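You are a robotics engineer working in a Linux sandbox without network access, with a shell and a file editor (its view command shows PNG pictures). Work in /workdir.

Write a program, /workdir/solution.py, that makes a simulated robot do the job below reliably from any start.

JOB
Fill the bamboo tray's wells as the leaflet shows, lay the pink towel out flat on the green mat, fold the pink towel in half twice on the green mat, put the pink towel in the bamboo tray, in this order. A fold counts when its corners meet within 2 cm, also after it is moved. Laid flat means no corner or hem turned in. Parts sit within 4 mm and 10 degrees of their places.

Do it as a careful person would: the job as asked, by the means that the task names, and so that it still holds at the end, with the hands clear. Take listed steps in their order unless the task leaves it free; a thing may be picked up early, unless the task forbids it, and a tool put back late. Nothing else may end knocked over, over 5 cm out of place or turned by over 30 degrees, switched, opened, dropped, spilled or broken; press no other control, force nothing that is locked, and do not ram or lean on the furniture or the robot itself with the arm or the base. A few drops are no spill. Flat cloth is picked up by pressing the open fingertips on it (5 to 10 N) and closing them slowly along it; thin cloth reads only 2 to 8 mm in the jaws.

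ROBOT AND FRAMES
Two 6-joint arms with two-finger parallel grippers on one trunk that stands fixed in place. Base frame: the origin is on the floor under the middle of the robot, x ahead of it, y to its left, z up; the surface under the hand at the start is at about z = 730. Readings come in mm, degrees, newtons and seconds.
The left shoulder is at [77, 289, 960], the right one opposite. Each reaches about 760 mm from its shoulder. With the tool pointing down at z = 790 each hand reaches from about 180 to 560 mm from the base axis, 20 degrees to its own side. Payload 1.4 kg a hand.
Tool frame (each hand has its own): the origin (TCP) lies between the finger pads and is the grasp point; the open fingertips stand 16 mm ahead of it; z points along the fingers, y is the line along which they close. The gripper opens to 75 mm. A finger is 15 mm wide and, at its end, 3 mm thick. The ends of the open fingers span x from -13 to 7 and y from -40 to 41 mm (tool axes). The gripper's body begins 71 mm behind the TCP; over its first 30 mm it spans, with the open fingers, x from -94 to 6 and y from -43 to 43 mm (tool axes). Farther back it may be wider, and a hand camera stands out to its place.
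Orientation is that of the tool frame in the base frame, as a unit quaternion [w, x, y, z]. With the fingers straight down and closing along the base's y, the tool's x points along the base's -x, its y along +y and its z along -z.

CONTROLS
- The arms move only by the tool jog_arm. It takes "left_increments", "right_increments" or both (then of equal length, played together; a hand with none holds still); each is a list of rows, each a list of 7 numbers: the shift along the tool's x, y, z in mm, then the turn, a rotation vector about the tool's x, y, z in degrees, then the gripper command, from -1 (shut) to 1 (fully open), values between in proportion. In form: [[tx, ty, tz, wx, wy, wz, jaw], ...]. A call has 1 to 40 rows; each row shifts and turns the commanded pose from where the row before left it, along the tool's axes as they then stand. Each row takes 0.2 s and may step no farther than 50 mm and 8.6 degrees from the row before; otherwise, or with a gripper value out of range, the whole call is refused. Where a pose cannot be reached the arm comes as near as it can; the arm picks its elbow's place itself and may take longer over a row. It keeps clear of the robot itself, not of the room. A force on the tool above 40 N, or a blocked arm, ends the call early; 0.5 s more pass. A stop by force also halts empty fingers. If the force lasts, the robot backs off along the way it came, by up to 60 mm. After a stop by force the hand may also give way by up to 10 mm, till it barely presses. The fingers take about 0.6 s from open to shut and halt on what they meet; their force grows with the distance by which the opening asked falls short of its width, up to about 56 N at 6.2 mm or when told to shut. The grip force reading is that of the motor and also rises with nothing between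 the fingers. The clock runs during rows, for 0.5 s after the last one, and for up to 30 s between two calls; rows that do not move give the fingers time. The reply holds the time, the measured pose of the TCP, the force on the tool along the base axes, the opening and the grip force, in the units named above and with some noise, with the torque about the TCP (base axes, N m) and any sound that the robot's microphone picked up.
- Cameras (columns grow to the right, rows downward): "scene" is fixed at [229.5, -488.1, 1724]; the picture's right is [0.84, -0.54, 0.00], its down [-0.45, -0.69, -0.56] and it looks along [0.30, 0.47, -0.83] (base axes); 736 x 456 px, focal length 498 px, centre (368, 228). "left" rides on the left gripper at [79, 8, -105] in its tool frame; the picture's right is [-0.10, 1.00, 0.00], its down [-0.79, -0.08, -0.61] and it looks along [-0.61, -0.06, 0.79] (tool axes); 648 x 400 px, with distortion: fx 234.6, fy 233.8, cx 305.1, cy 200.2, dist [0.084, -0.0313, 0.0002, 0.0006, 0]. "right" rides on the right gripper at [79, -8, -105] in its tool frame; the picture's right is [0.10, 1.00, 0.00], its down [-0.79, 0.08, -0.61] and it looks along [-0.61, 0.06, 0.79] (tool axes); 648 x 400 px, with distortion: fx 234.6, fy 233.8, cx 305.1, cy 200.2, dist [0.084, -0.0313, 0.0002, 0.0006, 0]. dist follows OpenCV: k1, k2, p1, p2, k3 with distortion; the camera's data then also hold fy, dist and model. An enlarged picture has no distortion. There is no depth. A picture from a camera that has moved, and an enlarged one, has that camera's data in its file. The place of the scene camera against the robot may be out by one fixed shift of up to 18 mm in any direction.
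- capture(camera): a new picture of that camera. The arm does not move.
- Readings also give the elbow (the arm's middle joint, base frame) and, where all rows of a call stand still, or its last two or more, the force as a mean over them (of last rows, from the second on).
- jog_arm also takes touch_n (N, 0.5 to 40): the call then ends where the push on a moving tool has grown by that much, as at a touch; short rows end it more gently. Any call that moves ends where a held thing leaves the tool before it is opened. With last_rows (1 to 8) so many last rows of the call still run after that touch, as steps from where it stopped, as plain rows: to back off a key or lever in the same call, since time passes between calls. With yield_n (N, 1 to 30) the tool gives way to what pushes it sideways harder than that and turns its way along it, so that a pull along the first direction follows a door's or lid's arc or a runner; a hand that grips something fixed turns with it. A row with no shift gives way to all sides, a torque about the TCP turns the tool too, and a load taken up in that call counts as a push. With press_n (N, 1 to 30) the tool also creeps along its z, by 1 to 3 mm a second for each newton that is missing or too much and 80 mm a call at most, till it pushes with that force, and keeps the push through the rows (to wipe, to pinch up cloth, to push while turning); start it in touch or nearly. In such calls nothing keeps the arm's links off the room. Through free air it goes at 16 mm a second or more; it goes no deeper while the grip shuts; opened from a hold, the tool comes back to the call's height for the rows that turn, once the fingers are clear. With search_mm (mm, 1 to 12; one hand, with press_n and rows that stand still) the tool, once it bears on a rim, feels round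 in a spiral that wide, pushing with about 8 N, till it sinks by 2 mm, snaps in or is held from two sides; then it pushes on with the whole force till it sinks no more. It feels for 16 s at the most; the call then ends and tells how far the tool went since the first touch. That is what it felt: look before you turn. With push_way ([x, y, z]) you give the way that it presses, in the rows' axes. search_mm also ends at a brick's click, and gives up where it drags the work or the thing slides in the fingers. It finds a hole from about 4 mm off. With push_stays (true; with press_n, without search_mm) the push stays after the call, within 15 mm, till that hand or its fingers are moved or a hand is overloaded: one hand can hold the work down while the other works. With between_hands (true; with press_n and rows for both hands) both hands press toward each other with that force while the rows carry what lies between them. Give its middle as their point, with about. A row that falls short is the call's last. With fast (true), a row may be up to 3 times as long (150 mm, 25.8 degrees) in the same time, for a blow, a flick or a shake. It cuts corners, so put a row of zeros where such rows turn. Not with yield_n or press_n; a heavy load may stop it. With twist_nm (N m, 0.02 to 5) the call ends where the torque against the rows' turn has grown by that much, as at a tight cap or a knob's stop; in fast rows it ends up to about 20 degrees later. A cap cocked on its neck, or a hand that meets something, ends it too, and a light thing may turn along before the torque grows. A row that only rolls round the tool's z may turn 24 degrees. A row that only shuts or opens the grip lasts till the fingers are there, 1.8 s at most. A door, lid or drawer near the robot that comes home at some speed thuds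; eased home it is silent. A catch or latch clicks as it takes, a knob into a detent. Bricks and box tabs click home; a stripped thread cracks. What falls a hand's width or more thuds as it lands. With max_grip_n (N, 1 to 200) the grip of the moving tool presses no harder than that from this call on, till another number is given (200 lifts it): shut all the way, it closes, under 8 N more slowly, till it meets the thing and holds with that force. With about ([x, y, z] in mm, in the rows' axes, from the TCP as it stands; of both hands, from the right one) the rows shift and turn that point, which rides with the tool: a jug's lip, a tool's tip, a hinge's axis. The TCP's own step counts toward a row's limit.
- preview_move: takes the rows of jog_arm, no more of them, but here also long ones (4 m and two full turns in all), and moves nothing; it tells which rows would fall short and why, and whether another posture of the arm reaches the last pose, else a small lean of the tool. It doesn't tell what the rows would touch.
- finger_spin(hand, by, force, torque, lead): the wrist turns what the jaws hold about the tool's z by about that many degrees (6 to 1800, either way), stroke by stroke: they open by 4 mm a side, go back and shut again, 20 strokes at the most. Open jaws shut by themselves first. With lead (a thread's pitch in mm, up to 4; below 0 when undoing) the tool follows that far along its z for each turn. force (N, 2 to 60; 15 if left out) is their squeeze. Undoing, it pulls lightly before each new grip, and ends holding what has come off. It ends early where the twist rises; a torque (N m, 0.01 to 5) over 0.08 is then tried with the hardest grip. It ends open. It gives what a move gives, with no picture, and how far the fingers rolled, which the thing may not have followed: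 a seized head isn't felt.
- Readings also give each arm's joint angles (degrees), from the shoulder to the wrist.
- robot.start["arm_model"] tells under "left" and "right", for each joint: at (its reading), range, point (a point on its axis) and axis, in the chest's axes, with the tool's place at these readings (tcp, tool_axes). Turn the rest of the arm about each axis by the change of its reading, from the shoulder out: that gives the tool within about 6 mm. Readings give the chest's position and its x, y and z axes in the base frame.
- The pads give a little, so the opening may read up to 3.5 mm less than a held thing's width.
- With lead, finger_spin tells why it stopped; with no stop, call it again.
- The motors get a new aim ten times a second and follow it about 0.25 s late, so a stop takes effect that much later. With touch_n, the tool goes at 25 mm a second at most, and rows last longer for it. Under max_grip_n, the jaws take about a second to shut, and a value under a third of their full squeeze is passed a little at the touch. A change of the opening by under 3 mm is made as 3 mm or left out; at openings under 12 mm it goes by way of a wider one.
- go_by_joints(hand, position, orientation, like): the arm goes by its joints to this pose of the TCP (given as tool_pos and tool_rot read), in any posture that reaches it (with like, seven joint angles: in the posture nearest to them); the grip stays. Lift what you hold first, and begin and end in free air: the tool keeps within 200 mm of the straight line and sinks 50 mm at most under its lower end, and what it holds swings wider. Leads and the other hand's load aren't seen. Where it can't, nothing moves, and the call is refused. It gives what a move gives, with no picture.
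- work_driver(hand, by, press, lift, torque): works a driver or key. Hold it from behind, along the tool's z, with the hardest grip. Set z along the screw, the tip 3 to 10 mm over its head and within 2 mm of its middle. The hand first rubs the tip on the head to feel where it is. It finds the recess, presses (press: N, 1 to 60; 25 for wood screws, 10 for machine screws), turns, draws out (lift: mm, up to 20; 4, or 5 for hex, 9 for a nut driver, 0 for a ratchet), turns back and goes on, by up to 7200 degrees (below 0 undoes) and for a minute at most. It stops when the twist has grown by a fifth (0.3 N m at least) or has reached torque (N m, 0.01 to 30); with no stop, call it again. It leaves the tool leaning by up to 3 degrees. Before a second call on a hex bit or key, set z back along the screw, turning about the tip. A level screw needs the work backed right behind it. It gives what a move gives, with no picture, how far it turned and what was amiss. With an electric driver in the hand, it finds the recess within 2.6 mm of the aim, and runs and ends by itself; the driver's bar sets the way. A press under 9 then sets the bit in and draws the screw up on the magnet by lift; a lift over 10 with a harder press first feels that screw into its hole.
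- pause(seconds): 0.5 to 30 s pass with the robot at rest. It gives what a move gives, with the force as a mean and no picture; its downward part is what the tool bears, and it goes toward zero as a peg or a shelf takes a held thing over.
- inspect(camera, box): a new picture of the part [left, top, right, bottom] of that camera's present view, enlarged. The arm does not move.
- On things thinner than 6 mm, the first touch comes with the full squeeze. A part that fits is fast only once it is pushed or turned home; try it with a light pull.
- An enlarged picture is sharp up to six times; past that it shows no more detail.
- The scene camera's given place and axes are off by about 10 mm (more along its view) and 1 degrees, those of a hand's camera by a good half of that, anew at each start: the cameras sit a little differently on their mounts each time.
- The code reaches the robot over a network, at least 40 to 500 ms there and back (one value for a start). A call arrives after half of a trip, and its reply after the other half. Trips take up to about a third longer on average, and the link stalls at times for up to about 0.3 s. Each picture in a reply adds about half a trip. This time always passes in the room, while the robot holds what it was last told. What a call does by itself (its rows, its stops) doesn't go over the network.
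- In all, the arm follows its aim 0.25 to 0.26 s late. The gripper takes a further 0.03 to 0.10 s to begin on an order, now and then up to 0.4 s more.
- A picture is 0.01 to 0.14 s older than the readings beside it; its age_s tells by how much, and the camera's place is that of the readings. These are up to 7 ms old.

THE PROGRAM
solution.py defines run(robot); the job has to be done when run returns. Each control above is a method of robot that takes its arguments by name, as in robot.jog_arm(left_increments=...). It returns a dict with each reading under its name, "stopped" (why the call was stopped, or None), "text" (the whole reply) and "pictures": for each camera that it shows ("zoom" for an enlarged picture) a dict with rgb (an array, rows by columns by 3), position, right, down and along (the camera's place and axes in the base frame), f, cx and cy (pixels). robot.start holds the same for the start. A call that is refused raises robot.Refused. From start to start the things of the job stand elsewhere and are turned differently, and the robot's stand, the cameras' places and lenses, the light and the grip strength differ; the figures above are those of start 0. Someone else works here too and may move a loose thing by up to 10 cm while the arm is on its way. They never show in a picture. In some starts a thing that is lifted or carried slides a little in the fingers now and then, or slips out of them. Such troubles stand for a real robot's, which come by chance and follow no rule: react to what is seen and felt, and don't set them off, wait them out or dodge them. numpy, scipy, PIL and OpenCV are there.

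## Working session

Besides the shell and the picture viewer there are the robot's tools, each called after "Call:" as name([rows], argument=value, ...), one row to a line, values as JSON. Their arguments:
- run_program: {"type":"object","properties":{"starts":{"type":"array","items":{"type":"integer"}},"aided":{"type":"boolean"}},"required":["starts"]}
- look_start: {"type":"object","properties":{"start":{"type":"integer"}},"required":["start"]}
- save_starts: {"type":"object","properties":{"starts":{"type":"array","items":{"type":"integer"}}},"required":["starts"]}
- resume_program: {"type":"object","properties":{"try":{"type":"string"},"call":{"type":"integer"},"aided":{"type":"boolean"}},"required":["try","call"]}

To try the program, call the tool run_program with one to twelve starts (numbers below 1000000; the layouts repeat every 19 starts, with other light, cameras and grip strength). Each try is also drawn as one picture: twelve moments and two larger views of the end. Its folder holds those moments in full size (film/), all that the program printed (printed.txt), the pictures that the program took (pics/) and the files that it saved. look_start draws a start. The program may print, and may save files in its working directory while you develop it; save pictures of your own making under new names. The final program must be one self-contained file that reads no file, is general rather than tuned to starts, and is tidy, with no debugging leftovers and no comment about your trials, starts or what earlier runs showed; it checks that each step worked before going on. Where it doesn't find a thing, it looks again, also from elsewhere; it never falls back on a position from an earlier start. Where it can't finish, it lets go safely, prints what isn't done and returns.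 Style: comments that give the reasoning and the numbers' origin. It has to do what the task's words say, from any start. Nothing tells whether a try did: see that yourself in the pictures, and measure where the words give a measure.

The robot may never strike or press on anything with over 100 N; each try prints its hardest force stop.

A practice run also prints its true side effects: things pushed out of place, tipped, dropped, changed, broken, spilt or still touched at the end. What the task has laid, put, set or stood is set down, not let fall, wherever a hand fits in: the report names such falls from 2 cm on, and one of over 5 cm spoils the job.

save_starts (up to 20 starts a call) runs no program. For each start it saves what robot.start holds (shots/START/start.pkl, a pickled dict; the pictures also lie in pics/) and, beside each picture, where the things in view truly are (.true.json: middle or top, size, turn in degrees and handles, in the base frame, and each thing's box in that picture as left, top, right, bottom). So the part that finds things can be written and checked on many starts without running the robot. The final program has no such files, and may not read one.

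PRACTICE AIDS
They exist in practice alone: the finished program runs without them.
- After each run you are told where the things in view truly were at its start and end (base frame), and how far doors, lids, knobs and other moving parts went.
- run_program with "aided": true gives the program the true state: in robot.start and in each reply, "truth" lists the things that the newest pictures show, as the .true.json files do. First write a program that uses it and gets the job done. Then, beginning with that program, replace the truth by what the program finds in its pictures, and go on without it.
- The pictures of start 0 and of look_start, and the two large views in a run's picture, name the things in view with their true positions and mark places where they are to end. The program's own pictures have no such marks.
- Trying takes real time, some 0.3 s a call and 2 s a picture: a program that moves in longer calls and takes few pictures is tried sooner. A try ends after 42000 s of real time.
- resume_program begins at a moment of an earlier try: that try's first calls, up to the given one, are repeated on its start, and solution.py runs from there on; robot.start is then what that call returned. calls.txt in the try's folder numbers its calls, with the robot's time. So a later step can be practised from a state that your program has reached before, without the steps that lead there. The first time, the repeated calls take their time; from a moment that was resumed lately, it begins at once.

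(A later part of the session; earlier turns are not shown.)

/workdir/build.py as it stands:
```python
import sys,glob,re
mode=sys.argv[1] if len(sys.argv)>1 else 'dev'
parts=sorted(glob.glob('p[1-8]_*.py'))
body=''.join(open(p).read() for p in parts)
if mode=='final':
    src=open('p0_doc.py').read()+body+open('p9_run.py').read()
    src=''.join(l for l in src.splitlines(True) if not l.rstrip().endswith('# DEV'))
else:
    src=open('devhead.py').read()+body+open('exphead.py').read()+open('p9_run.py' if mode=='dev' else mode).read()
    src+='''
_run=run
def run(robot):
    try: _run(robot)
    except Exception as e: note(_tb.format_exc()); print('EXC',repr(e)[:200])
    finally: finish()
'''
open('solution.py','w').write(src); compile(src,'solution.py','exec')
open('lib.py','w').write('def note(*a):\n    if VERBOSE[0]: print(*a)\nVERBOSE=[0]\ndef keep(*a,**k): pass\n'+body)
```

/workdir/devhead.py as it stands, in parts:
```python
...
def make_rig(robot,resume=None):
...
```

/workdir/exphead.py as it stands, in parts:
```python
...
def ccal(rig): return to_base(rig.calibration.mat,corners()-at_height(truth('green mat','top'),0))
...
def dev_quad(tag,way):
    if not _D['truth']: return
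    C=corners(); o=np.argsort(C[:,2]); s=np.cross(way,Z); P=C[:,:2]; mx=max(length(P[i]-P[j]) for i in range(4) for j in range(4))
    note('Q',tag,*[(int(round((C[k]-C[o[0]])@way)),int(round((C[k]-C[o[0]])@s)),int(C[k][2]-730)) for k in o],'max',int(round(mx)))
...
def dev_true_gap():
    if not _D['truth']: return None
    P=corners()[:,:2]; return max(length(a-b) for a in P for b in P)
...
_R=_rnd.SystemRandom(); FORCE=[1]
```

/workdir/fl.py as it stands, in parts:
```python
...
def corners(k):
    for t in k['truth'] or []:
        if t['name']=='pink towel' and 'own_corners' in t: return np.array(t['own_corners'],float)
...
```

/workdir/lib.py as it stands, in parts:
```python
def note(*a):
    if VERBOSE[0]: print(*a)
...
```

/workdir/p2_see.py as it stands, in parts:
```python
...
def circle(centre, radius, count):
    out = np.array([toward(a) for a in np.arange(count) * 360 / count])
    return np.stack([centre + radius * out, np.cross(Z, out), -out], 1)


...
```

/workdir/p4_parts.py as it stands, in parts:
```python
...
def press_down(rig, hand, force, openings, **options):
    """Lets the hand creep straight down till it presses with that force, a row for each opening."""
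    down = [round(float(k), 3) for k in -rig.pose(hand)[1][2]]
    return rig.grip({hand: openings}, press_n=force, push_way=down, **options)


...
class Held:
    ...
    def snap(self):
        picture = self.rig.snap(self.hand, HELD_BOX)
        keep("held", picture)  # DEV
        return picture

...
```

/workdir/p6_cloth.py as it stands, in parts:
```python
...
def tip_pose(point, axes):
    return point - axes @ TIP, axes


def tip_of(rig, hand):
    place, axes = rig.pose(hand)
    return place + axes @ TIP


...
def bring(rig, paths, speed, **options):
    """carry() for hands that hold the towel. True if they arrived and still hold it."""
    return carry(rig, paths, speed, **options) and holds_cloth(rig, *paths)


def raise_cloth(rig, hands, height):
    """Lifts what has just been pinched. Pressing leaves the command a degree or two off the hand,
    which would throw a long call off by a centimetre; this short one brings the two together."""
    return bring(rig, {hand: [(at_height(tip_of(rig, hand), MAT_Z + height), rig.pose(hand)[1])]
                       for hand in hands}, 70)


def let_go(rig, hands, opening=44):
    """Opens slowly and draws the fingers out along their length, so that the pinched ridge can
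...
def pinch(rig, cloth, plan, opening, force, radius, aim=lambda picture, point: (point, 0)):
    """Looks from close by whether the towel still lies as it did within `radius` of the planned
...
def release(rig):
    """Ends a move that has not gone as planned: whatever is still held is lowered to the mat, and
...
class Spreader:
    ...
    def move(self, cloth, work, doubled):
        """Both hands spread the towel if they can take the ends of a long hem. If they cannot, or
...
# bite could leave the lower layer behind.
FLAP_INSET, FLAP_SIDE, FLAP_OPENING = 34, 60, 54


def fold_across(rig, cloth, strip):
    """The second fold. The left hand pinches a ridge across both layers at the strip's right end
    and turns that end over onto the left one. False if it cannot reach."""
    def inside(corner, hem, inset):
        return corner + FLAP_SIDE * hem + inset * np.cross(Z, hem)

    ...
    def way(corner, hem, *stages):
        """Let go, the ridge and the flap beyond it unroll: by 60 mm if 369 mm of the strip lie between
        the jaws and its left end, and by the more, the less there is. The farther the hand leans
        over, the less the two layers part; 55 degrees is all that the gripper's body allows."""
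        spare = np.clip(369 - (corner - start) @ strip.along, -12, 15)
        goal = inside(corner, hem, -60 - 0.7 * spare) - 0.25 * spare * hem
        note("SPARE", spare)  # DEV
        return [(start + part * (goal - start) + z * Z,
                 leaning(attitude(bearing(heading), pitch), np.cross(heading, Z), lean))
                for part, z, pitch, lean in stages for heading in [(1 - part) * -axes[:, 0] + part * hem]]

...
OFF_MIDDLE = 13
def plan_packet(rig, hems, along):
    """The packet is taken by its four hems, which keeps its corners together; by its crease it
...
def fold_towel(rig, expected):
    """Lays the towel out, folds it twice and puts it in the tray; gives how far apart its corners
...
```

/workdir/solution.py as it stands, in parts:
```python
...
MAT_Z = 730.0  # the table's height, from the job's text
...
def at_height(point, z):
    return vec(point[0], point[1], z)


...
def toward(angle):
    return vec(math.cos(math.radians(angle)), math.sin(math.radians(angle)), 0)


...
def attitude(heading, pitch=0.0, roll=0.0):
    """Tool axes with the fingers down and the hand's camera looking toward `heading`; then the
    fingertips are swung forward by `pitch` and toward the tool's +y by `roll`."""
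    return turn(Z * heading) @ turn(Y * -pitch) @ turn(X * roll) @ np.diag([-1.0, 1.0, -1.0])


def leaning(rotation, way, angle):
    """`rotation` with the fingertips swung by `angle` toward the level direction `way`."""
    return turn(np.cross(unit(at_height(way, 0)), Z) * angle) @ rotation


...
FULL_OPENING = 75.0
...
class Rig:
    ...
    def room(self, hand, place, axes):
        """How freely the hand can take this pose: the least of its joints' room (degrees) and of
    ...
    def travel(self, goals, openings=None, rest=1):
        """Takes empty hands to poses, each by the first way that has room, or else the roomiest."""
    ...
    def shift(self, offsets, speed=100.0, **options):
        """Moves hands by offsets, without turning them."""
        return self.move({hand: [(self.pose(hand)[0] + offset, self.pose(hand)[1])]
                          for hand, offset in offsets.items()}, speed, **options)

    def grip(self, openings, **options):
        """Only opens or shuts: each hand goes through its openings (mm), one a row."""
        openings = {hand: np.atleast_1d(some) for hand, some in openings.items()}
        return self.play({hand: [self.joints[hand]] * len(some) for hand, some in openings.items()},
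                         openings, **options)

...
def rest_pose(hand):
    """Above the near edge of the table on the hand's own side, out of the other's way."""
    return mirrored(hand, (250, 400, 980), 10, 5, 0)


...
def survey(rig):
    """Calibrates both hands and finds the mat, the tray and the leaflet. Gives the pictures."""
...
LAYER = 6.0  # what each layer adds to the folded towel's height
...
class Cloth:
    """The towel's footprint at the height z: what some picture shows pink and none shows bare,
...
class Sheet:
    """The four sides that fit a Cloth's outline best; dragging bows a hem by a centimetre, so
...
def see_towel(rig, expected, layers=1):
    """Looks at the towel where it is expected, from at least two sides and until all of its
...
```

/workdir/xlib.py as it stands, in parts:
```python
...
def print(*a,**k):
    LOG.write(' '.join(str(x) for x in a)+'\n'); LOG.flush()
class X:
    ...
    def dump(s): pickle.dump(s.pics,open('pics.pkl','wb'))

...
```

```bash
cd /workdir && cat exp_fold.py && grep -n "RACK_FROM_V\|TRAY_HALF =\|TRAY_FLOOR_Z =\|RACK_Z =\|WELL_V" p2_see.py | head -5 && sed -n 308,313p p4_parts.py && python3 - <<'E'
def sub(path, pairs):
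    s=open(path).read()
    for a,b in pairs:
        assert s.count(a)==1,(path,a,s.count(a))
        s=s.replace(a,b)
    open(path,'w').write(s)
import shutil; shutil.copy('p6_cloth.py','p6_113.txt')
sub('p6_cloth.py',[
("""        goal = inside(corner, hem, -60 - 0.7 * spare) - 0.25 * spare * hem
""","""        goal = inside(corner, hem, -60 - SHORT_ALONG - 0.7 * spare) + (SHORT_ACROSS - 0.25 * spare) * hem
"""),
("""FLAP_INSET, FLAP_SIDE, FLAP_OPENING = 34, 60, 54
""","""FLAP_INSET, FLAP_SIDE, FLAP_OPENING = 34, 60, 54
# The upper half is laid this far short of the lower one. Carrying sets the lowest layer back by about
# twice as much, and a corner that sticks out can be measured whereas a covered one cannot.
SHORT_ALONG, SHORT_ACROSS = 3, 2
"""),
])
E
cat > exp_relay.py <<'E'
MOST_MOVES=16
_neat=is_neat
def is_neat(rig,cloth,sheet,folds):
    if folds==2: return dev_true_gap()<27
    if folds==1: return True
    return _neat(rig,cloth,sheet,folds)
_REC=[]
def rec(rig,tag,along,**k):
    rig.snap('right'); _REC.append(dict(tag=tag,C=ccal(rig),along=along,tip=tip_of(rig,'right'),w=rig.width['right'],n=_D['n'],**k)); dev_quad(tag,along)
    _pk.dump(_REC,open('rec.pkl','wb'))
def carry_packet(rig, cloth, packet, plan, first, last):
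    home=at_height(packet.corners[0].mean(0),MAT_Z); H=first
    def stage(crease, heading, ahead, z, lean=12):
        aside = OFF_MIDDLE * (1.3 * ahead / 155 - 0.3)
        return (at_height(crease + ahead * toward(heading) + aside * toward(heading + 90), MAT_Z + z),
                leaning(attitude(heading + 90), -toward(heading), lean))
    rig.travel({"left": rest_pose("left")})
    leans=[12,-6,-24]*4; zs=[22,32]*6; es=[-10,0,10,0]*3
    for l in (leans,zs,es): _R.shuffle(l)
    for k in range(12):
        lean,z,e=leans[k],zs[k],es[k]; note('VAR',k,lean,z,e)
        rec(rig,'before',packet.along,k=k,outline=cloth.outline,lean=lean,z=z,e=e)
        ok=pinch(rig, cloth, plan, 74, 8, 200); rec(rig,'shut',packet.along)
        if ok and rig.width['right']>=11.4 and raise_cloth(rig,['right'],35):
            start=packet.corners[0].mean(0)
            way=[stage(start, first, 140, 90), stage(start, first, 90, 155), stage(start, first, 50, 215), stage(home,H,25,240), stage(home,H,0,240)]
            laying=(10,170),(40,135,-18),(85,100,-18),(133+.7*e,55+(z-22)*.7,-18),(155+e,z,lean)
            if bring(rig,{'right':way},130,rest=3) and bring(rig,{'right':[stage(home,H,*p) for p in laying]},100,rest=1):
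                rec(rig,'laid',toward(H)); let_go(rig,['right'],54); rec(rig,'free',toward(H))
                if k%2==0:
                    C=ccal(rig); p=at_height(C.mean(0)-40*toward(H)-25*toward(H+90),MAT_Z); A=attitude(H+90)
                    if rig.room('right',*tip_pose(p+15*Z,A))>-2:
                        rig.move({'right':[tip_pose(p+70*Z,A),tip_pose(p+34*Z,A)]},120,{'right':0})
                        press_down(rig,'right',4,[0]*10); t=tip_of(rig,'right')[2]-MAT_Z
                        rig.shift({'right':90*Z},120); rig.grip({'right':FULL_OPENING}); rec(rig,'pat',toward(H),depth=t)
        release(rig)
        cloth=see_towel(rig,circle(home+107*toward(H),130,12)[:,0],4); packet=Sheet(cloth,toward(H))
        if dev_true_gap()>60: break
        plan,first,_=plan_packet(rig,packet.corners[1].mean(0),packet.along)
        if plan.cost>45: note('COST',plan.cost); break
        rig.travel({"left": rest_pose("left")})
    rec(rig,'before',packet.along,k=99,outline=cloth.outline)
    print('samples',k+1); raise SystemError('enough')
def run(robot):
    rig = make_rig(robot)
    pictures = survey(rig)
    heap = Cloth(pictures, rig.calibration.mat, MAT_Z + LAYER)
    fold_towel(rig, heap.outline[::15] if heap.area else circle(at_height(heap.mat, MAT_Z), 200, 12)[:, 0])
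E
python3 build.py exp_relay.py && echo built
```

```text
MOST_MOVES=17
_ca=corners_apart
def corners_apart(rig,packet,floor):
    a=_ca(rig,packet,floor); return 30 if floor>MAT_Z+1 else a
_un=unfold
def run(robot):
    rig=make_rig(robot); pictures=survey(rig); heap=Cloth(pictures,rig.calibration.mat,MAT_Z+LAYER); old(rig)
    global see_towel,unfold
    n=[0]; st=see_towel
    def see(*a):
        n[0]+=1; return st(*a)
    def un(*a):
        if n[0]>MOST_MOVES-5: raise SystemError('enough')
        return _un(*a)
    see_towel=see; unfold=un
    try: fold_towel(rig,heap.outline[::15])
    except (Trouble,SystemError) as e: note('END',e)
182:TRAY_HALF = (100.0, 165.0)
183:TRAY_FLOOR_Z, TRAY_RIM_Z, RACK_Z = 735.0, 749.0, 755.5  # the rack is the strip with the wells
185:RACK_FROM_V, WELL_V = 107.0, 136.0
216:        parts += [straight((s * u, -v + 2, rim), (s * u, RACK_FROM_V - 12, rim), -s * X, 8),
217:                  straight((s * u, RACK_FROM_V + 2, rack), (s * u, v - 2, rack), -s * X, 5)]
def press_down(rig, hand, force, openings, **options):
    """Lets the hand creep straight down till it presses with that force, a row for each opening."""
    down = [round(float(k), 3) for k in -rig.pose(hand)[1][2]]
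    return rig.grip({hand: openings}, press_n=force, push_way=down, **options)


built
```

Call:
run_program(starts=[189,191,194,199,200,202,203,204,205,210,211,212], aided=true)

```text
start 189: the program ran to its end; ended at 1003 s after 453 calls; force stops 0; side effects: none; picture: runs/114_start189/film.png
truly, at the start (base frame, mm): base coat bottle middle [385.0, -205.0, 772.0], turned -90.0 degrees; colour coat bottle middle [320.0, -155.0, 772.0], turned -90.0 degrees; gloss coat bottle middle [255.0, -105.0, 772.0], turned -90.0 degrees; nail oil bottle middle [390.0, -105.0, 772.0], turned -90.0 degrees; sanding block middle [250.0, -203.0, 772.0], turned -90.0 degrees; pink towel middle [319.0, 370.0, 753.0], its own corners [[370.0, 462.0, 733.0], [262.0, 378.0, 732.0], [214.0, 286.0, 733.0], [482.0, 399.0, 733.0]], 31% lying open; green mat top [460.0, 165.0, 730.0], turned 90.0 degrees; bamboo tray top [323.0, -155.0, 735.0], turned -90.0 degrees; bamboo tray middle [350.0, -155.0, 743.0], turned -90.0 degrees; swatch stick middle [424.0, -368.0, 748.0], turned 89.0 degrees; leaflet middle [703.0, 114.0, 863.0], turned -105.0 degrees; swatch stick middle [458.0, -368.0, 748.0], turned 90.0 degrees; swatch stick middle [491.0, -368.0, 748.0], turned 91.0 degrees
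truly, at the end (base frame, mm): base coat bottle middle [385.0, -205.0, 772.0], turned -90.0 degrees; colour coat bottle middle [320.0, -155.0, 772.0], turned -90.0 degrees; gloss coat bottle middle [255.0, -105.0, 772.0], turned -90.0 degrees; nail oil bottle middle [390.0, -105.0, 772.0], turned -90.0 degrees; sanding block middle [250.0, -203.0, 772.0], turned -90.0 degrees; pink towel middle [417.0, 155.0, 742.0], its own corners [[358.0, 40.0, 733.0], [382.0, 48.0, 747.0], [398.0, 51.0, 753.0], [380.0, 38.0, 733.0]], 28% lying open; green mat top [460.0, 165.0, 730.0], turned 90.0 degrees; bamboo tray top [323.0, -155.0, 735.0], turned -90.0 degrees; swatch stick middle [424.0, -368.0, 748.0], turned 89.0 degrees; swatch stick middle [458.0, -368.0, 748.0], turned 90.0 degrees; swatch stick middle [491.0, -368.0, 748.0], turned 91.0 degrees; stick rest middle [510.0, -370.0, 737.0], turned -90.0 degrees; swatch stick middle [529.0, -368.0, 748.0], turned 89.0 degrees; bamboo tray middle [350.0, -155.0, 743.0], turned -90.0 degrees; fan stand middle [475.0, -585.0, 762.0], turned -90.0 degrees; swatch stick middle [563.0, -368.0, 748.0], turned 90.0 degrees
The towel lies flat.
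It is folded once.
It is folded twice.
samples 12
EXC SystemError('enough')

start 191: the program ran to its end; ended at 1125 s after 571 calls; force stops 0; side effects: none; picture: runs/114_start191/film.png
truly, at the start (base frame, mm): base coat bottle middle [385.0, -205.0, 772.0], turned -90.0 degrees; colour coat bottle middle [320.0, -155.0, 772.0], turned -90.0 degrees; gloss coat bottle middle [255.0, -105.0, 772.0], turned -90.0 degrees; nail oil bottle middle [390.0, -105.0, 772.0], turned -90.0 degrees; sanding block middle [250.0, -203.0, 772.0], turned -90.0 degrees; pink towel middle [406.0, 389.0, 754.0], its own corners [[463.0, 478.0, 733.0], [352.0, 400.0, 733.0], [303.0, 321.0, 733.0], [552.0, 417.0, 733.0]], 27% lying open; green mat top [460.0, 165.0, 730.0], turned 90.0 degrees; bamboo tray top [324.0, -155.0, 735.0], turned -90.0 degrees; bamboo tray middle [350.0, -155.0, 743.0], turned -90.0 degrees; swatch stick middle [424.0, -368.0, 748.0], turned 89.0 degrees; leaflet middle [697.0, 117.0, 863.0], turned -89.0 degrees; swatch stick middle [458.0, -368.0, 748.0], turned 90.0 degrees; swatch stick middle [492.0, -368.0, 748.0], turned 91.0 degrees
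truly, at the end (base frame, mm): base coat bottle middle [385.0, -205.0, 772.0], turned -90.0 degrees; colour coat bottle middle [320.0, -155.0, 772.0], turned -90.0 degrees; gloss coat bottle middle [255.0, -105.0, 772.0], turned -90.0 degrees; nail oil bottle middle [390.0, -105.0, 772.0], turned -90.0 degrees; sanding block middle [250.0, -203.0, 772.0], turned -90.0 degrees; pink towel middle [426.0, 140.0, 744.0], its own corners [[379.0, 259.0, 733.0], [409.0, 247.0, 756.0], [378.0, 228.0, 750.0], [444.0, 207.0, 733.0]], 28% lying open; green mat top [460.0, 165.0, 730.0], turned 90.0 degrees; bamboo tray top [324.0, -155.0, 735.0], turned -90.0 degrees; swatch stick middle [424.0, -368.0, 748.0], turned 89.0 degrees; swatch stick middle [458.0, -368.0, 748.0], turned 90.0 degrees; swatch stick middle [492.0, -368.0, 748.0], turned 91.0 degrees; stick rest middle [510.0, -370.0, 737.0], turned -90.0 degrees; swatch stick middle [529.0, -368.0, 748.0], turned 89.0 degrees; bamboo tray middle [350.0, -155.0, 743.0], turned -90.0 degrees; fan stand middle [475.0, -585.0, 762.0], turned -90.0 degrees; swatch stick middle [563.0, -368.0, 748.0], turned 90.0 degrees
The towel lies flat.
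It is folded once.
It is folded twice.
A move was broken off (the way is out of the right arm's reach); the next look shows what has come of it.
samples 10
EXC SystemError('enough')

start 194: the program ran to its end; ended at 1167 s after 578 calls; force stops 0; side effects: none; picture: runs/114_start194/film.png
truly, at the start (base frame, mm): base coat bottle middle [378.0, -283.0, 772.0], turned -175.0 degrees; colour coat bottle middle [422.0, -214.0, 772.0], turned -175.0 degrees; gloss coat bottle middle [466.0, -145.0, 772.0], turned -175.0 degrees; nail oil bottle middle [479.0, -279.0, 772.0], turned -175.0 degrees; sanding block middle [368.0, -149.0, 772.0], turned -175.0 degrees; pink towel middle [493.0, 240.0, 751.0], its own corners [[572.0, 317.0, 733.0], [453.0, 256.0, 732.0], [382.0, 179.0, 733.0], [642.0, 247.0, 733.0]], 29% lying open; green mat top [510.0, 15.0, 730.0], turned 90.0 degrees; bamboo tray top [423.0, -217.0, 735.0], turned -175.0 degrees; swatch stick middle [474.0, -518.0, 748.0], turned 89.0 degrees; swatch stick middle [508.0, -518.0, 748.0], turned 90.0 degrees; bamboo tray middle [425.0, -244.0, 743.0], turned -175.0 degrees; swatch stick middle [542.0, -518.0, 748.0], turned 91.0 degrees; stick rest middle [560.0, -520.0, 737.0], turned -90.0 degrees; swatch stick middle [579.0, -518.0, 748.0], turned 89.0 degrees; swatch stick middle [613.0, -518.0, 748.0], turned 90.0 degrees
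truly, at the end (base frame, mm): base coat bottle middle [378.0, -283.0, 772.0], turned -175.0 degrees; colour coat bottle middle [422.0, -214.0, 772.0], turned -175.0 degrees; gloss coat bottle middle [466.0, -145.0, 772.0], turned -175.0 degrees; nail oil bottle middle [479.0, -279.0, 772.0], turned -175.0 degrees; sanding block middle [368.0, -149.0, 772.0], turned -175.0 degrees; pink towel middle [439.0, 93.0, 741.0], its own corners [[366.0, 13.0, 744.0], [337.0, 7.0, 739.0], [337.0, 14.0, 733.0], [386.0, 7.0, 751.0]], 28% lying open; green mat top [510.0, 15.0, 730.0], turned 90.0 degrees; bamboo tray top [423.0, -217.0, 735.0], turned -175.0 degrees; bamboo tray middle [425.0, -244.0, 743.0], turned -175.0 degrees; swatch stick middle [474.0, -518.0, 748.0], turned 89.0 degrees; swatch stick middle [508.0, -518.0, 748.0], turned 90.0 degrees; swatch stick middle [542.0, -518.0, 748.0], turned 91.0 degrees; stick rest middle [560.0, -520.0, 737.0], turned -90.0 degrees; swatch stick middle [579.0, -518.0, 748.0], turned 89.0 degrees; leaflet middle [724.0, 47.0, 863.0], turned -103.0 degrees; swatch stick middle [613.0, -518.0, 748.0], turned 90.0 degrees
The towel lies flat.
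It is folded once.
It is folded twice.
samples 11
EXC SystemError('enough')

start 199: the program ran to its end; ended at 1215 s after 494 calls; force stops 0; side effects: none; picture: runs/114_start199/film.png
truly, at the start (base frame, mm): base coat bottle middle [435.0, -355.0, 772.0], turned -90.0 degrees; colour coat bottle middle [370.0, -305.0, 772.0], turned -90.0 degrees; gloss coat bottle middle [305.0, -255.0, 772.0], turned -90.0 degrees; nail oil bottle middle [440.0, -255.0, 772.0], turned -90.0 degrees; sanding block middle [300.0, -353.0, 772.0], turned -90.0 degrees; pink towel middle [430.0, 200.0, 755.0], its own corners [[479.0, 296.0, 733.0], [383.0, 202.0, 733.0], [327.0, 128.0, 733.0], [563.0, 257.0, 733.0]], 27% lying open; green mat top [510.0, 15.0, 730.0], turned 90.0 degrees; bamboo tray top [373.0, -305.0, 735.0], turned -90.0 degrees; swatch stick middle [474.0, -518.0, 748.0], turned 89.0 degrees; bamboo tray middle [400.0, -305.0, 743.0], turned -90.0 degrees; swatch stick middle [508.0, -518.0, 748.0], turned 90.0 degrees; swatch stick middle [541.0, -518.0, 748.0], turned 91.0 degrees; stick rest middle [560.0, -520.0, 737.0], turned -90.0 degrees; swatch stick middle [579.0, -518.0, 748.0], turned 89.0 degrees
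truly, at the end (base frame, mm): base coat bottle middle [435.0, -355.0, 772.0], turned -90.0 degrees; colour coat bottle middle [370.0, -305.0, 772.0], turned -90.0 degrees; gloss coat bottle middle [305.0, -255.0, 772.0], turned -90.0 degrees; nail oil bottle middle [440.0, -255.0, 772.0], turned -90.0 degrees; sanding block middle [300.0, -353.0, 772.0], turned -90.0 degrees; pink towel middle [339.0, 158.0, 741.0], its own corners [[373.0, 382.0, 746.0], [294.0, 79.0, 734.0], [350.0, -41.0, 756.0], [322.0, 317.0, 739.0]], 46% lying open; green mat top [510.0, 15.0, 730.0], turned 90.0 degrees; bamboo tray top [373.0, -305.0, 735.0], turned -90.0 degrees; bamboo tray middle [400.0, -305.0, 743.0], turned -90.0 degrees; swatch stick middle [474.0, -518.0, 748.0], turned 89.0 degrees; swatch stick middle [508.0, -518.0, 748.0], turned 90.0 degrees; swatch stick middle [541.0, -518.0, 748.0], turned 91.0 degrees; leaflet middle [716.0, -114.0, 863.0], turned -92.0 degrees; stick rest middle [560.0, -520.0, 737.0], turned -90.0 degrees; swatch stick middle [579.0, -518.0, 748.0], turned 89.0 degrees; swatch stick middle [613.0, -518.0, 748.0], turned 90.0 degrees
The towel lies flat.
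It is folded once.
It is folded twice.
A move was broken off (the way is out of the right arm's reach); the next look shows what has come of it.
A move was broken off (the way is out of the right arm's reach); the next look shows what has come of it.
EXC Trouble('the towel does not come to lie as it should')

start 200: the program ran to its end; ended at 1023 s after 502 calls; force stops 0; side effects: none; picture: runs/114_start200/film.png
truly, at the start (base frame, mm): base coat bottle middle [385.0, -305.0, 772.0], turned -90.0 degrees; colour coat bottle middle [320.0, -255.0, 772.0], turned -90.0 degrees; gloss coat bottle middle [255.0, -205.0, 772.0], turned -90.0 degrees; nail oil bottle middle [390.0, -205.0, 772.0], turned -90.0 degrees; sanding block middle [250.0, -303.0, 772.0], turned -90.0 degrees; pink towel middle [464.0, 267.0, 753.0], its own corners [[515.0, 359.0, 733.0], [412.0, 275.0, 733.0], [356.0, 193.0, 733.0], [628.0, 304.0, 733.0]], 31% lying open; green mat top [460.0, 65.0, 730.0], turned 90.0 degrees; bamboo tray top [323.0, -255.0, 735.0], turned -90.0 degrees; bamboo tray middle [350.0, -255.0, 743.0], turned -90.0 degrees; leaflet middle [680.0, 59.0, 863.0], turned -105.0 degrees; swatch stick middle [424.0, -468.0, 748.0], turned 89.0 degrees; swatch stick middle [458.0, -468.0, 748.0], turned 90.0 degrees; swatch stick middle [491.0, -468.0, 748.0], turned 91.0 degrees
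truly, at the end (base frame, mm): base coat bottle middle [385.0, -305.0, 772.0], turned -90.0 degrees; colour coat bottle middle [320.0, -255.0, 772.0], turned -90.0 degrees; gloss coat bottle middle [255.0, -205.0, 772.0], turned -90.0 degrees; nail oil bottle middle [390.0, -205.0, 772.0], turned -90.0 degrees; sanding block middle [250.0, -303.0, 772.0], turned -90.0 degrees; pink towel middle [408.0, 135.0, 742.0], its own corners [[394.0, 19.0, 739.0], [394.0, 18.0, 746.0], [413.0, 32.0, 753.0], [390.0, 13.0, 733.0]], 27% lying open; green mat top [460.0, 65.0, 730.0], turned 90.0 degrees; bamboo tray top [323.0, -255.0, 735.0], turned -90.0 degrees; swatch stick middle [424.0, -468.0, 748.0], turned 89.0 degrees; bamboo tray middle [350.0, -255.0, 743.0], turned -90.0 degrees; swatch stick middle [458.0, -468.0, 748.0], turned 90.0 degrees; swatch stick middle [491.0, -468.0, 748.0], turned 91.0 degrees; stick rest middle [510.0, -470.0, 737.0], turned -90.0 degrees; swatch stick middle [529.0, -468.0, 748.0], turned 89.0 degrees; swatch stick middle [563.0, -468.0, 748.0], turned 90.0 degrees; swatch stick middle [596.0, -468.0, 748.0], turned 91.0 degrees
The towel lies flat.
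It is folded once.
It is folded twice.
samples 12
EXC SystemError('enough')

start 202: the program ran to its end; ended at 1160 s after 595 calls; force stops 0; side effects: none; picture: runs/114_start202/film.png
truly, at the start (base frame, mm): base coat bottle middle [448.0, -383.0, 772.0], turned -88.0 degrees; colour coat bottle middle [381.0, -336.0, 772.0], turned -88.0 degrees; gloss coat bottle middle [314.0, -289.0, 772.0], turned -88.0 degrees; nail oil bottle middle [449.0, -283.0, 772.0], turned -88.0 degrees; sanding block middle [313.0, -387.0, 772.0], turned -88.0 degrees; pink towel middle [432.0, 149.0, 752.0], its own corners [[501.0, 236.0, 733.0], [386.0, 165.0, 733.0], [324.0, 108.0, 734.0], [585.0, 154.0, 733.0]], 28% lying open; green mat top [510.0, -35.0, 730.0], turned 90.0 degrees; bamboo tray top [385.0, -336.0, 735.0], turned -88.0 degrees; bamboo tray middle [411.0, -335.0, 743.0], turned -88.0 degrees; swatch stick middle [474.0, -568.0, 748.0], turned 89.0 degrees; swatch stick middle [508.0, -568.0, 748.0], turned 90.0 degrees; swatch stick middle [541.0, -568.0, 748.0], turned 91.0 degrees; swatch stick middle [579.0, -568.0, 748.0], turned 89.0 degrees; stick rest middle [560.0, -570.0, 737.0], turned -90.0 degrees; swatch stick middle [613.0, -568.0, 748.0], turned 90.0 degrees
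truly, at the end (base frame, mm): base coat bottle middle [448.0, -383.0, 772.0], turned -88.0 degrees; colour coat bottle middle [381.0, -336.0, 772.0], turned -88.0 degrees; gloss coat bottle middle [314.0, -289.0, 772.0], turned -88.0 degrees; nail oil bottle middle [449.0, -283.0, 772.0], turned -88.0 degrees; sanding block middle [313.0, -387.0, 772.0], turned -88.0 degrees; pink towel middle [402.0, 114.0, 742.0], its own corners [[379.0, 21.0, 752.0], [327.0, -2.0, 734.0], [318.0, 4.0, 739.0], [357.0, 21.0, 746.0]], 29% lying open; green mat top [510.0, -35.0, 730.0], turned 90.0 degrees; bamboo tray top [385.0, -336.0, 735.0], turned -88.0 degrees; bamboo tray middle [411.0, -335.0, 743.0], turned -88.0 degrees; swatch stick middle [474.0, -568.0, 748.0], turned 89.0 degrees; swatch stick middle [508.0, -568.0, 748.0], turned 90.0 degrees; swatch stick middle [541.0, -568.0, 748.0], turned 91.0 degrees; stick rest middle [560.0, -570.0, 737.0], turned -90.0 degrees; swatch stick middle [579.0, -568.0, 748.0], turned 89.0 degrees
The towel lies flat.
It is folded once.
The towel lies flat.
It is folded once.
It is folded twice.
samples 11
EXC SystemError('enough')

start 203: the program ran to its end; ended at 1112 s after 532 calls; force stops 0; side effects: none; picture: runs/114_start203/film.png
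truly, at the start (base frame, mm): base coat bottle middle [385.0, -305.0, 772.0], turned -90.0 degrees; colour coat bottle middle [320.0, -255.0, 772.0], turned -90.0 degrees; gloss coat bottle middle [255.0, -205.0, 772.0], turned -90.0 degrees; nail oil bottle middle [390.0, -205.0, 772.0], turned -90.0 degrees; sanding block middle [250.0, -303.0, 772.0], turned -90.0 degrees; pink towel middle [364.0, 247.0, 754.0], its own corners [[390.0, 349.0, 733.0], [308.0, 241.0, 733.0], [270.0, 169.0, 733.0], [502.0, 301.0, 733.0]], 26% lying open; green mat top [460.0, 65.0, 730.0], turned 90.0 degrees; bamboo tray top [323.0, -255.0, 735.0], turned -90.0 degrees; bamboo tray middle [350.0, -255.0, 743.0], turned -90.0 degrees; swatch stick middle [424.0, -468.0, 748.0], turned 89.0 degrees; swatch stick middle [458.0, -468.0, 748.0], turned 90.0 degrees; swatch stick middle [491.0, -468.0, 748.0], turned 91.0 degrees; leaflet middle [680.0, -93.0, 863.0], turned -82.0 degrees; swatch stick middle [529.0, -468.0, 748.0], turned 89.0 degrees; stick rest middle [510.0, -470.0, 737.0], turned -90.0 degrees; swatch stick middle [563.0, -468.0, 748.0], turned 90.0 degrees
truly, at the end (base frame, mm): base coat bottle middle [385.0, -305.0, 772.0], turned -90.0 degrees; colour coat bottle middle [320.0, -255.0, 772.0], turned -90.0 degrees; gloss coat bottle middle [255.0, -205.0, 772.0], turned -90.0 degrees; nail oil bottle middle [390.0, -205.0, 772.0], turned -90.0 degrees; sanding block middle [250.0, -303.0, 772.0], turned -90.0 degrees; pink towel middle [399.0, 136.0, 741.0], its own corners [[357.0, 8.0, 733.0], [388.0, 27.0, 742.0], [405.0, 35.0, 751.0], [379.0, 9.0, 733.0]], 29% lying open; green mat top [460.0, 65.0, 730.0], turned 90.0 degrees; bamboo tray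 top [323.0, -255.0, 735.0], turned -90.0 degrees; swatch stick middle [424.0, -468.0, 748.0], turned 89.0 degrees; bamboo tray middle [350.0, -255.0, 743.0], turned -90.0 degrees; swatch stick middle [458.0, -468.0, 748.0], turned 90.0 degrees; swatch stick middle [491.0, -468.0, 748.0], turned 91.0 degrees; stick rest middle [510.0, -470.0, 737.0], turned -90.0 degrees; swatch stick middle [529.0, -468.0, 748.0], turned 89.0 degrees; swatch stick middle [563.0, -468.0, 748.0], turned 90.0 degrees; swatch stick middle [596.0, -468.0, 748.0], turned 91.0 degrees
The towel lies flat.
It is folded once.
It is folded twice.
samples 12
EXC SystemError('enough')

start 204: the program ran to its end; ended at 887 s after 442 calls; force stops 0; side effects: none; picture: runs/114_start204/film.png
truly, at the start (base frame, mm): base coat bottle middle [435.0, -205.0, 772.0], turned -90.0 degrees; colour coat bottle middle [370.0, -155.0, 772.0], turned -90.0 degrees; gloss coat bottle middle [305.0, -105.0, 772.0], turned -90.0 degrees; nail oil bottle middle [440.0, -105.0, 772.0], turned -90.0 degrees; sanding block middle [300.0, -203.0, 772.0], turned -90.0 degrees; pink towel middle [471.0, 362.0, 754.0], its own corners [[526.0, 454.0, 733.0], [417.0, 374.0, 733.0], [367.0, 295.0, 733.0], [621.0, 390.0, 733.0]], 28% lying open; green mat top [510.0, 165.0, 730.0], turned 90.0 degrees; bamboo tray top [373.0, -155.0, 735.0], turned -90.0 degrees; bamboo tray middle [400.0, -155.0, 743.0], turned -90.0 degrees; swatch stick middle [474.0, -368.0, 748.0], turned 89.0 degrees; swatch stick middle [508.0, -368.0, 748.0], turned 90.0 degrees; swatch stick middle [541.0, -368.0, 748.0], turned 91.0 degrees; leaflet middle [709.0, 50.0, 863.0], turned -84.0 degrees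; swatch stick middle [579.0, -368.0, 748.0], turned 89.0 degrees; stick rest middle [560.0, -370.0, 737.0], turned -90.0 degrees; swatch stick middle [613.0, -368.0, 748.0], turned 90.0 degrees
truly, at the end (base frame, mm): base coat bottle middle [435.0, -205.0, 772.0], turned -90.0 degrees; colour coat bottle middle [370.0, -155.0, 772.0], turned -90.0 degrees; gloss coat bottle middle [305.0, -105.0, 772.0], turned -90.0 degrees; nail oil bottle middle [440.0, -105.0, 772.0], turned -90.0 degrees; sanding block middle [300.0, -203.0, 772.0], turned -90.0 degrees; pink towel middle [409.0, 152.0, 744.0], its own corners [[393.0, 39.0, 760.0], [389.0, 54.0, 762.0], [400.0, 56.0, 759.0], [378.0, 40.0, 733.0]], 27% lying open; green mat top [510.0, 165.0, 730.0], turned 90.0 degrees; bamboo tray top [373.0, -155.0, 735.0], turned -90.0 degrees; swatch stick middle [474.0, -368.0, 748.0], turned 89.0 degrees; swatch stick middle [508.0, -368.0, 748.0], turned 90.0 degrees; swatch stick middle [541.0, -368.0, 748.0], turned 91.0 degrees; bamboo tray middle [400.0, -155.0, 743.0], turned -90.0 degrees; stick rest middle [560.0, -370.0, 737.0], turned -90.0 degrees; swatch stick middle [579.0, -368.0, 748.0], turned 89.0 degrees; fan stand middle [525.0, -585.0, 762.0], turned -90.0 degrees; swatch stick middle [613.0, -368.0, 748.0], turned 90.0 degrees
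The towel lies flat.
It is folded once.
It is folded twice.
samples 12
EXC SystemError('enough')

start 205: the program ran to its end; ended at 990 s after 453 calls; force stops 0; side effects: none; picture: runs/114_start205/film.png
truly, at the start (base frame, mm): base coat bottle middle [435.0, -405.0, 772.0], turned -90.0 degrees; colour coat bottle middle [370.0, -355.0, 772.0], turned -90.0 degrees; gloss coat bottle middle [305.0, -305.0, 772.0], turned -90.0 degrees; nail oil bottle middle [440.0, -305.0, 772.0], turned -90.0 degrees; sanding block middle [300.0, -403.0, 772.0], turned -90.0 degrees; pink towel middle [484.0, 207.0, 755.0], its own corners [[554.0, 289.0, 733.0], [438.0, 221.0, 733.0], [368.0, 155.0, 733.0], [628.0, 228.0, 733.0]], 26% lying open; green mat top [510.0, -35.0, 730.0], turned 90.0 degrees; bamboo tray top [373.0, -355.0, 735.0], turned -90.0 degrees; bamboo tray middle [400.0, -355.0, 743.0], turned -90.0 degrees; swatch stick middle [474.0, -568.0, 748.0], turned 89.0 degrees; swatch stick middle [508.0, -568.0, 748.0], turned 90.0 degrees; swatch stick middle [541.0, -568.0, 748.0], turned 91.0 degrees; swatch stick middle [579.0, -568.0, 748.0], turned 89.0 degrees; stick rest middle [560.0, -570.0, 737.0], turned -90.0 degrees
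truly, at the end (base frame, mm): base coat bottle middle [435.0, -405.0, 772.0], turned -90.0 degrees; colour coat bottle middle [370.0, -355.0, 772.0], turned -90.0 degrees; gloss coat bottle middle [305.0, -305.0, 772.0], turned -90.0 degrees; nail oil bottle middle [440.0, -305.0, 772.0], turned -90.0 degrees; sanding block middle [300.0, -403.0, 772.0], turned -90.0 degrees; pink towel middle [359.0, 156.0, 741.0], its own corners [[296.0, 333.0, 734.0], [539.0, 19.0, 734.0], [278.0, -63.0, 736.0], [275.0, 338.0, 759.0]], 63% lying open; green mat top [510.0, -35.0, 730.0], turned 90.0 degrees; bamboo tray top [373.0, -355.0, 735.0], turned -90.0 degrees; bamboo tray middle [400.0, -355.0, 743.0], turned -90.0 degrees
The towel lies flat.
It is folded once.
EXC Trouble('the towel does not come to lie as it should')

start 210: the program ran to its end; ended at 1163 s after 473 calls; force stops 0; side effects: none; picture: runs/114_start210/film.png
truly, at the start (base frame, mm): base coat bottle middle [385.0, -205.0, 772.0], turned -90.0 degrees; colour coat bottle middle [320.0, -155.0, 772.0], turned -90.0 degrees; gloss coat bottle middle [255.0, -105.0, 772.0], turned -90.0 degrees; nail oil bottle middle [390.0, -105.0, 772.0], turned -90.0 degrees; sanding block middle [250.0, -203.0, 772.0], turned -90.0 degrees; pink towel middle [406.0, 389.0, 754.0], its own corners [[463.0, 478.0, 733.0], [352.0, 400.0, 733.0], [303.0, 321.0, 733.0], [552.0, 417.0, 733.0]], 27% lying open; green mat top [460.0, 165.0, 730.0], turned 90.0 degrees; bamboo tray top [324.0, -155.0, 735.0], turned -90.0 degrees; bamboo tray middle [350.0, -155.0, 743.0], turned -90.0 degrees; swatch stick middle [424.0, -368.0, 748.0], turned 89.0 degrees; swatch stick middle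 [458.0, -368.0, 748.0], turned 90.0 degrees
truly, at the end (base frame, mm): base coat bottle middle [385.0, -205.0, 772.0], turned -90.0 degrees; colour coat bottle middle [320.0, -155.0, 772.0], turned -90.0 degrees; gloss coat bottle middle [255.0, -105.0, 772.0], turned -90.0 degrees; nail oil bottle middle [390.0, -105.0, 772.0], turned -90.0 degrees; sanding block middle [250.0, -203.0, 772.0], turned -90.0 degrees; pink towel middle [427.0, 157.0, 744.0], its own corners [[395.0, 284.0, 733.0], [426.0, 261.0, 761.0], [377.0, 241.0, 748.0], [419.0, 225.0, 733.0]], 28% lying open; green mat top [460.0, 165.0, 730.0], turned 90.0 degrees; bamboo tray top [324.0, -155.0, 735.0], turned -90.0 degrees; swatch stick middle [424.0, -368.0, 748.0], turned 89.0 degrees; swatch stick middle [458.0, -368.0, 748.0], turned 90.0 degrees; swatch stick middle [492.0, -368.0, 748.0], turned 91.0 degrees; stick rest middle [510.0, -370.0, 737.0], turned -90.0 degrees; swatch stick middle [529.0, -368.0, 748.0], turned 89.0 degrees; bamboo tray middle [350.0, -155.0, 743.0], turned -90.0 degrees; fan stand middle [475.0, -585.0, 762.0], turned -90.0 degrees; swatch stick middle [563.0, -368.0, 748.0], turned 90.0 degrees
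The towel lies flat.
It is folded once.
It is folded twice.
A move was broken off (the way is out of the right arm's reach); the next look shows what has come of it.
samples 12
EXC SystemError('enough')

start 211: the program ran to its end; ended at 826 s after 419 calls; force stops 0; side effects: none; picture: runs/114_start211/film.png
truly, at the start (base frame, mm): base coat bottle middle [435.0, -405.0, 772.0], turned -90.0 degrees; colour coat bottle middle [370.0, -355.0, 772.0], turned -90.0 degrees; gloss coat bottle middle [305.0, -305.0, 772.0], turned -90.0 degrees; nail oil bottle middle [440.0, -305.0, 772.0], turned -90.0 degrees; sanding block middle [300.0, -403.0, 772.0], turned -90.0 degrees; pink towel middle [510.0, 143.0, 754.0], its own corners [[581.0, 228.0, 733.0], [466.0, 157.0, 733.0], [403.0, 98.0, 735.0], [661.0, 161.0, 738.0]], 28% lying open; green mat top [510.0, -35.0, 730.0], turned 90.0 degrees; bamboo tray top [373.0, -355.0, 735.0], turned -90.0 degrees; swatch stick middle [474.0, -568.0, 748.0], turned 89.0 degrees; bamboo tray middle [400.0, -355.0, 743.0], turned -90.0 degrees; swatch stick middle [508.0, -568.0, 748.0], turned 90.0 degrees; swatch stick middle [541.0, -568.0, 748.0], turned 91.0 degrees
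truly, at the end (base frame, mm): base coat bottle middle [435.0, -405.0, 772.0], turned -90.0 degrees; colour coat bottle middle [370.0, -355.0, 772.0], turned -90.0 degrees; gloss coat bottle middle [305.0, -305.0, 772.0], turned -90.0 degrees; nail oil bottle middle [440.0, -305.0, 772.0], turned -90.0 degrees; sanding block middle [300.0, -403.0, 772.0], turned -90.0 degrees; pink towel middle [309.0, 117.0, 738.0], its own corners [[360.0, 326.0, 734.0], [358.0, 147.0, 746.0], [315.0, -90.0, 734.0], [308.0, 150.0, 733.0]], 52% lying open; green mat top [510.0, -35.0, 730.0], turned 90.0 degrees; bamboo tray top [373.0, -355.0, 735.0], turned -90.0 degrees; bamboo tray middle [400.0, -355.0, 743.0], turned -90.0 degrees; swatch stick middle [474.0, -568.0, 748.0], turned 89.0 degrees; swatch stick middle [508.0, -568.0, 748.0], turned 90.0 degrees; swatch stick middle [541.0, -568.0, 748.0], turned 91.0 degrees; leaflet middle [699.0, -78.0, 863.0], turned -85.0 degrees; stick rest middle [560.0, -570.0, 737.0], turned -90.0 degrees; swatch stick middle [579.0, -568.0, 748.0], turned 89.0 degrees
EXC Trouble('the towel does not come to lie as it should')

start 212: the program ran to its end; ended at 947 s after 475 calls; force stops 0; side effects: none; picture: runs/114_start212/film.png
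truly, at the start (base frame, mm): base coat bottle middle [485.0, -405.0, 772.0], turned -90.0 degrees; colour coat bottle middle [420.0, -355.0, 772.0], turned -90.0 degrees; gloss coat bottle middle [355.0, -305.0, 772.0], turned -90.0 degrees; nail oil bottle middle [490.0, -305.0, 772.0], turned -90.0 degrees; sanding block middle [350.0, -403.0, 772.0], turned -90.0 degrees; pink towel middle [564.0, 188.0, 754.0], its own corners [[634.0, 271.0, 733.0], [517.0, 205.0, 734.0], [454.0, 159.0, 733.0], [714.0, 190.0, 733.0]], 27% lying open; green mat top [560.0, -35.0, 730.0], turned 90.0 degrees; bamboo tray top [423.0, -355.0, 735.0], turned -90.0 degrees; bamboo tray middle [450.0, -355.0, 743.0], turned -90.0 degrees; swatch stick middle [524.0, -568.0, 748.0], turned 89.0 degrees; swatch stick middle [558.0, -568.0, 748.0], turned 90.0 degrees; swatch stick middle [591.0, -568.0, 748.0], turned 91.0 degrees; swatch stick middle [629.0, -568.0, 748.0], turned 89.0 degrees; stick rest middle [610.0, -570.0, 737.0], turned -90.0 degrees
truly, at the end (base frame, mm): base coat bottle middle [485.0, -405.0, 772.0], turned -90.0 degrees; colour coat bottle middle [420.0, -355.0, 772.0], turned -90.0 degrees; gloss coat bottle middle [355.0, -305.0, 772.0], turned -90.0 degrees; nail oil bottle middle [490.0, -305.0, 772.0], turned -90.0 degrees; sanding block middle [350.0, -403.0, 772.0], turned -90.0 degrees; pink towel middle [446.0, 150.0, 745.0], its own corners [[395.0, 273.0, 746.0], [463.0, 255.0, 761.0], [430.0, 241.0, 761.0], [414.0, 236.0, 733.0]], 28% lying open; green mat top [560.0, -35.0, 730.0], turned 90.0 degrees; bamboo tray top [423.0, -355.0, 735.0], turned -90.0 degrees; bamboo tray middle [450.0, -355.0, 743.0], turned -90.0 degrees; swatch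 stick middle [524.0, -568.0, 748.0], turned 89.0 degrees; swatch stick middle [558.0, -568.0, 748.0], turned 90.0 degrees; swatch stick middle [591.0, -568.0, 748.0], turned 91.0 degrees
The towel lies flat.
It is folded once.
It is folded twice.
A move was broken off (the way is out of the right arm's reach); the next look shows what has come of it.
samples 8
EXC SystemError('enough')
```

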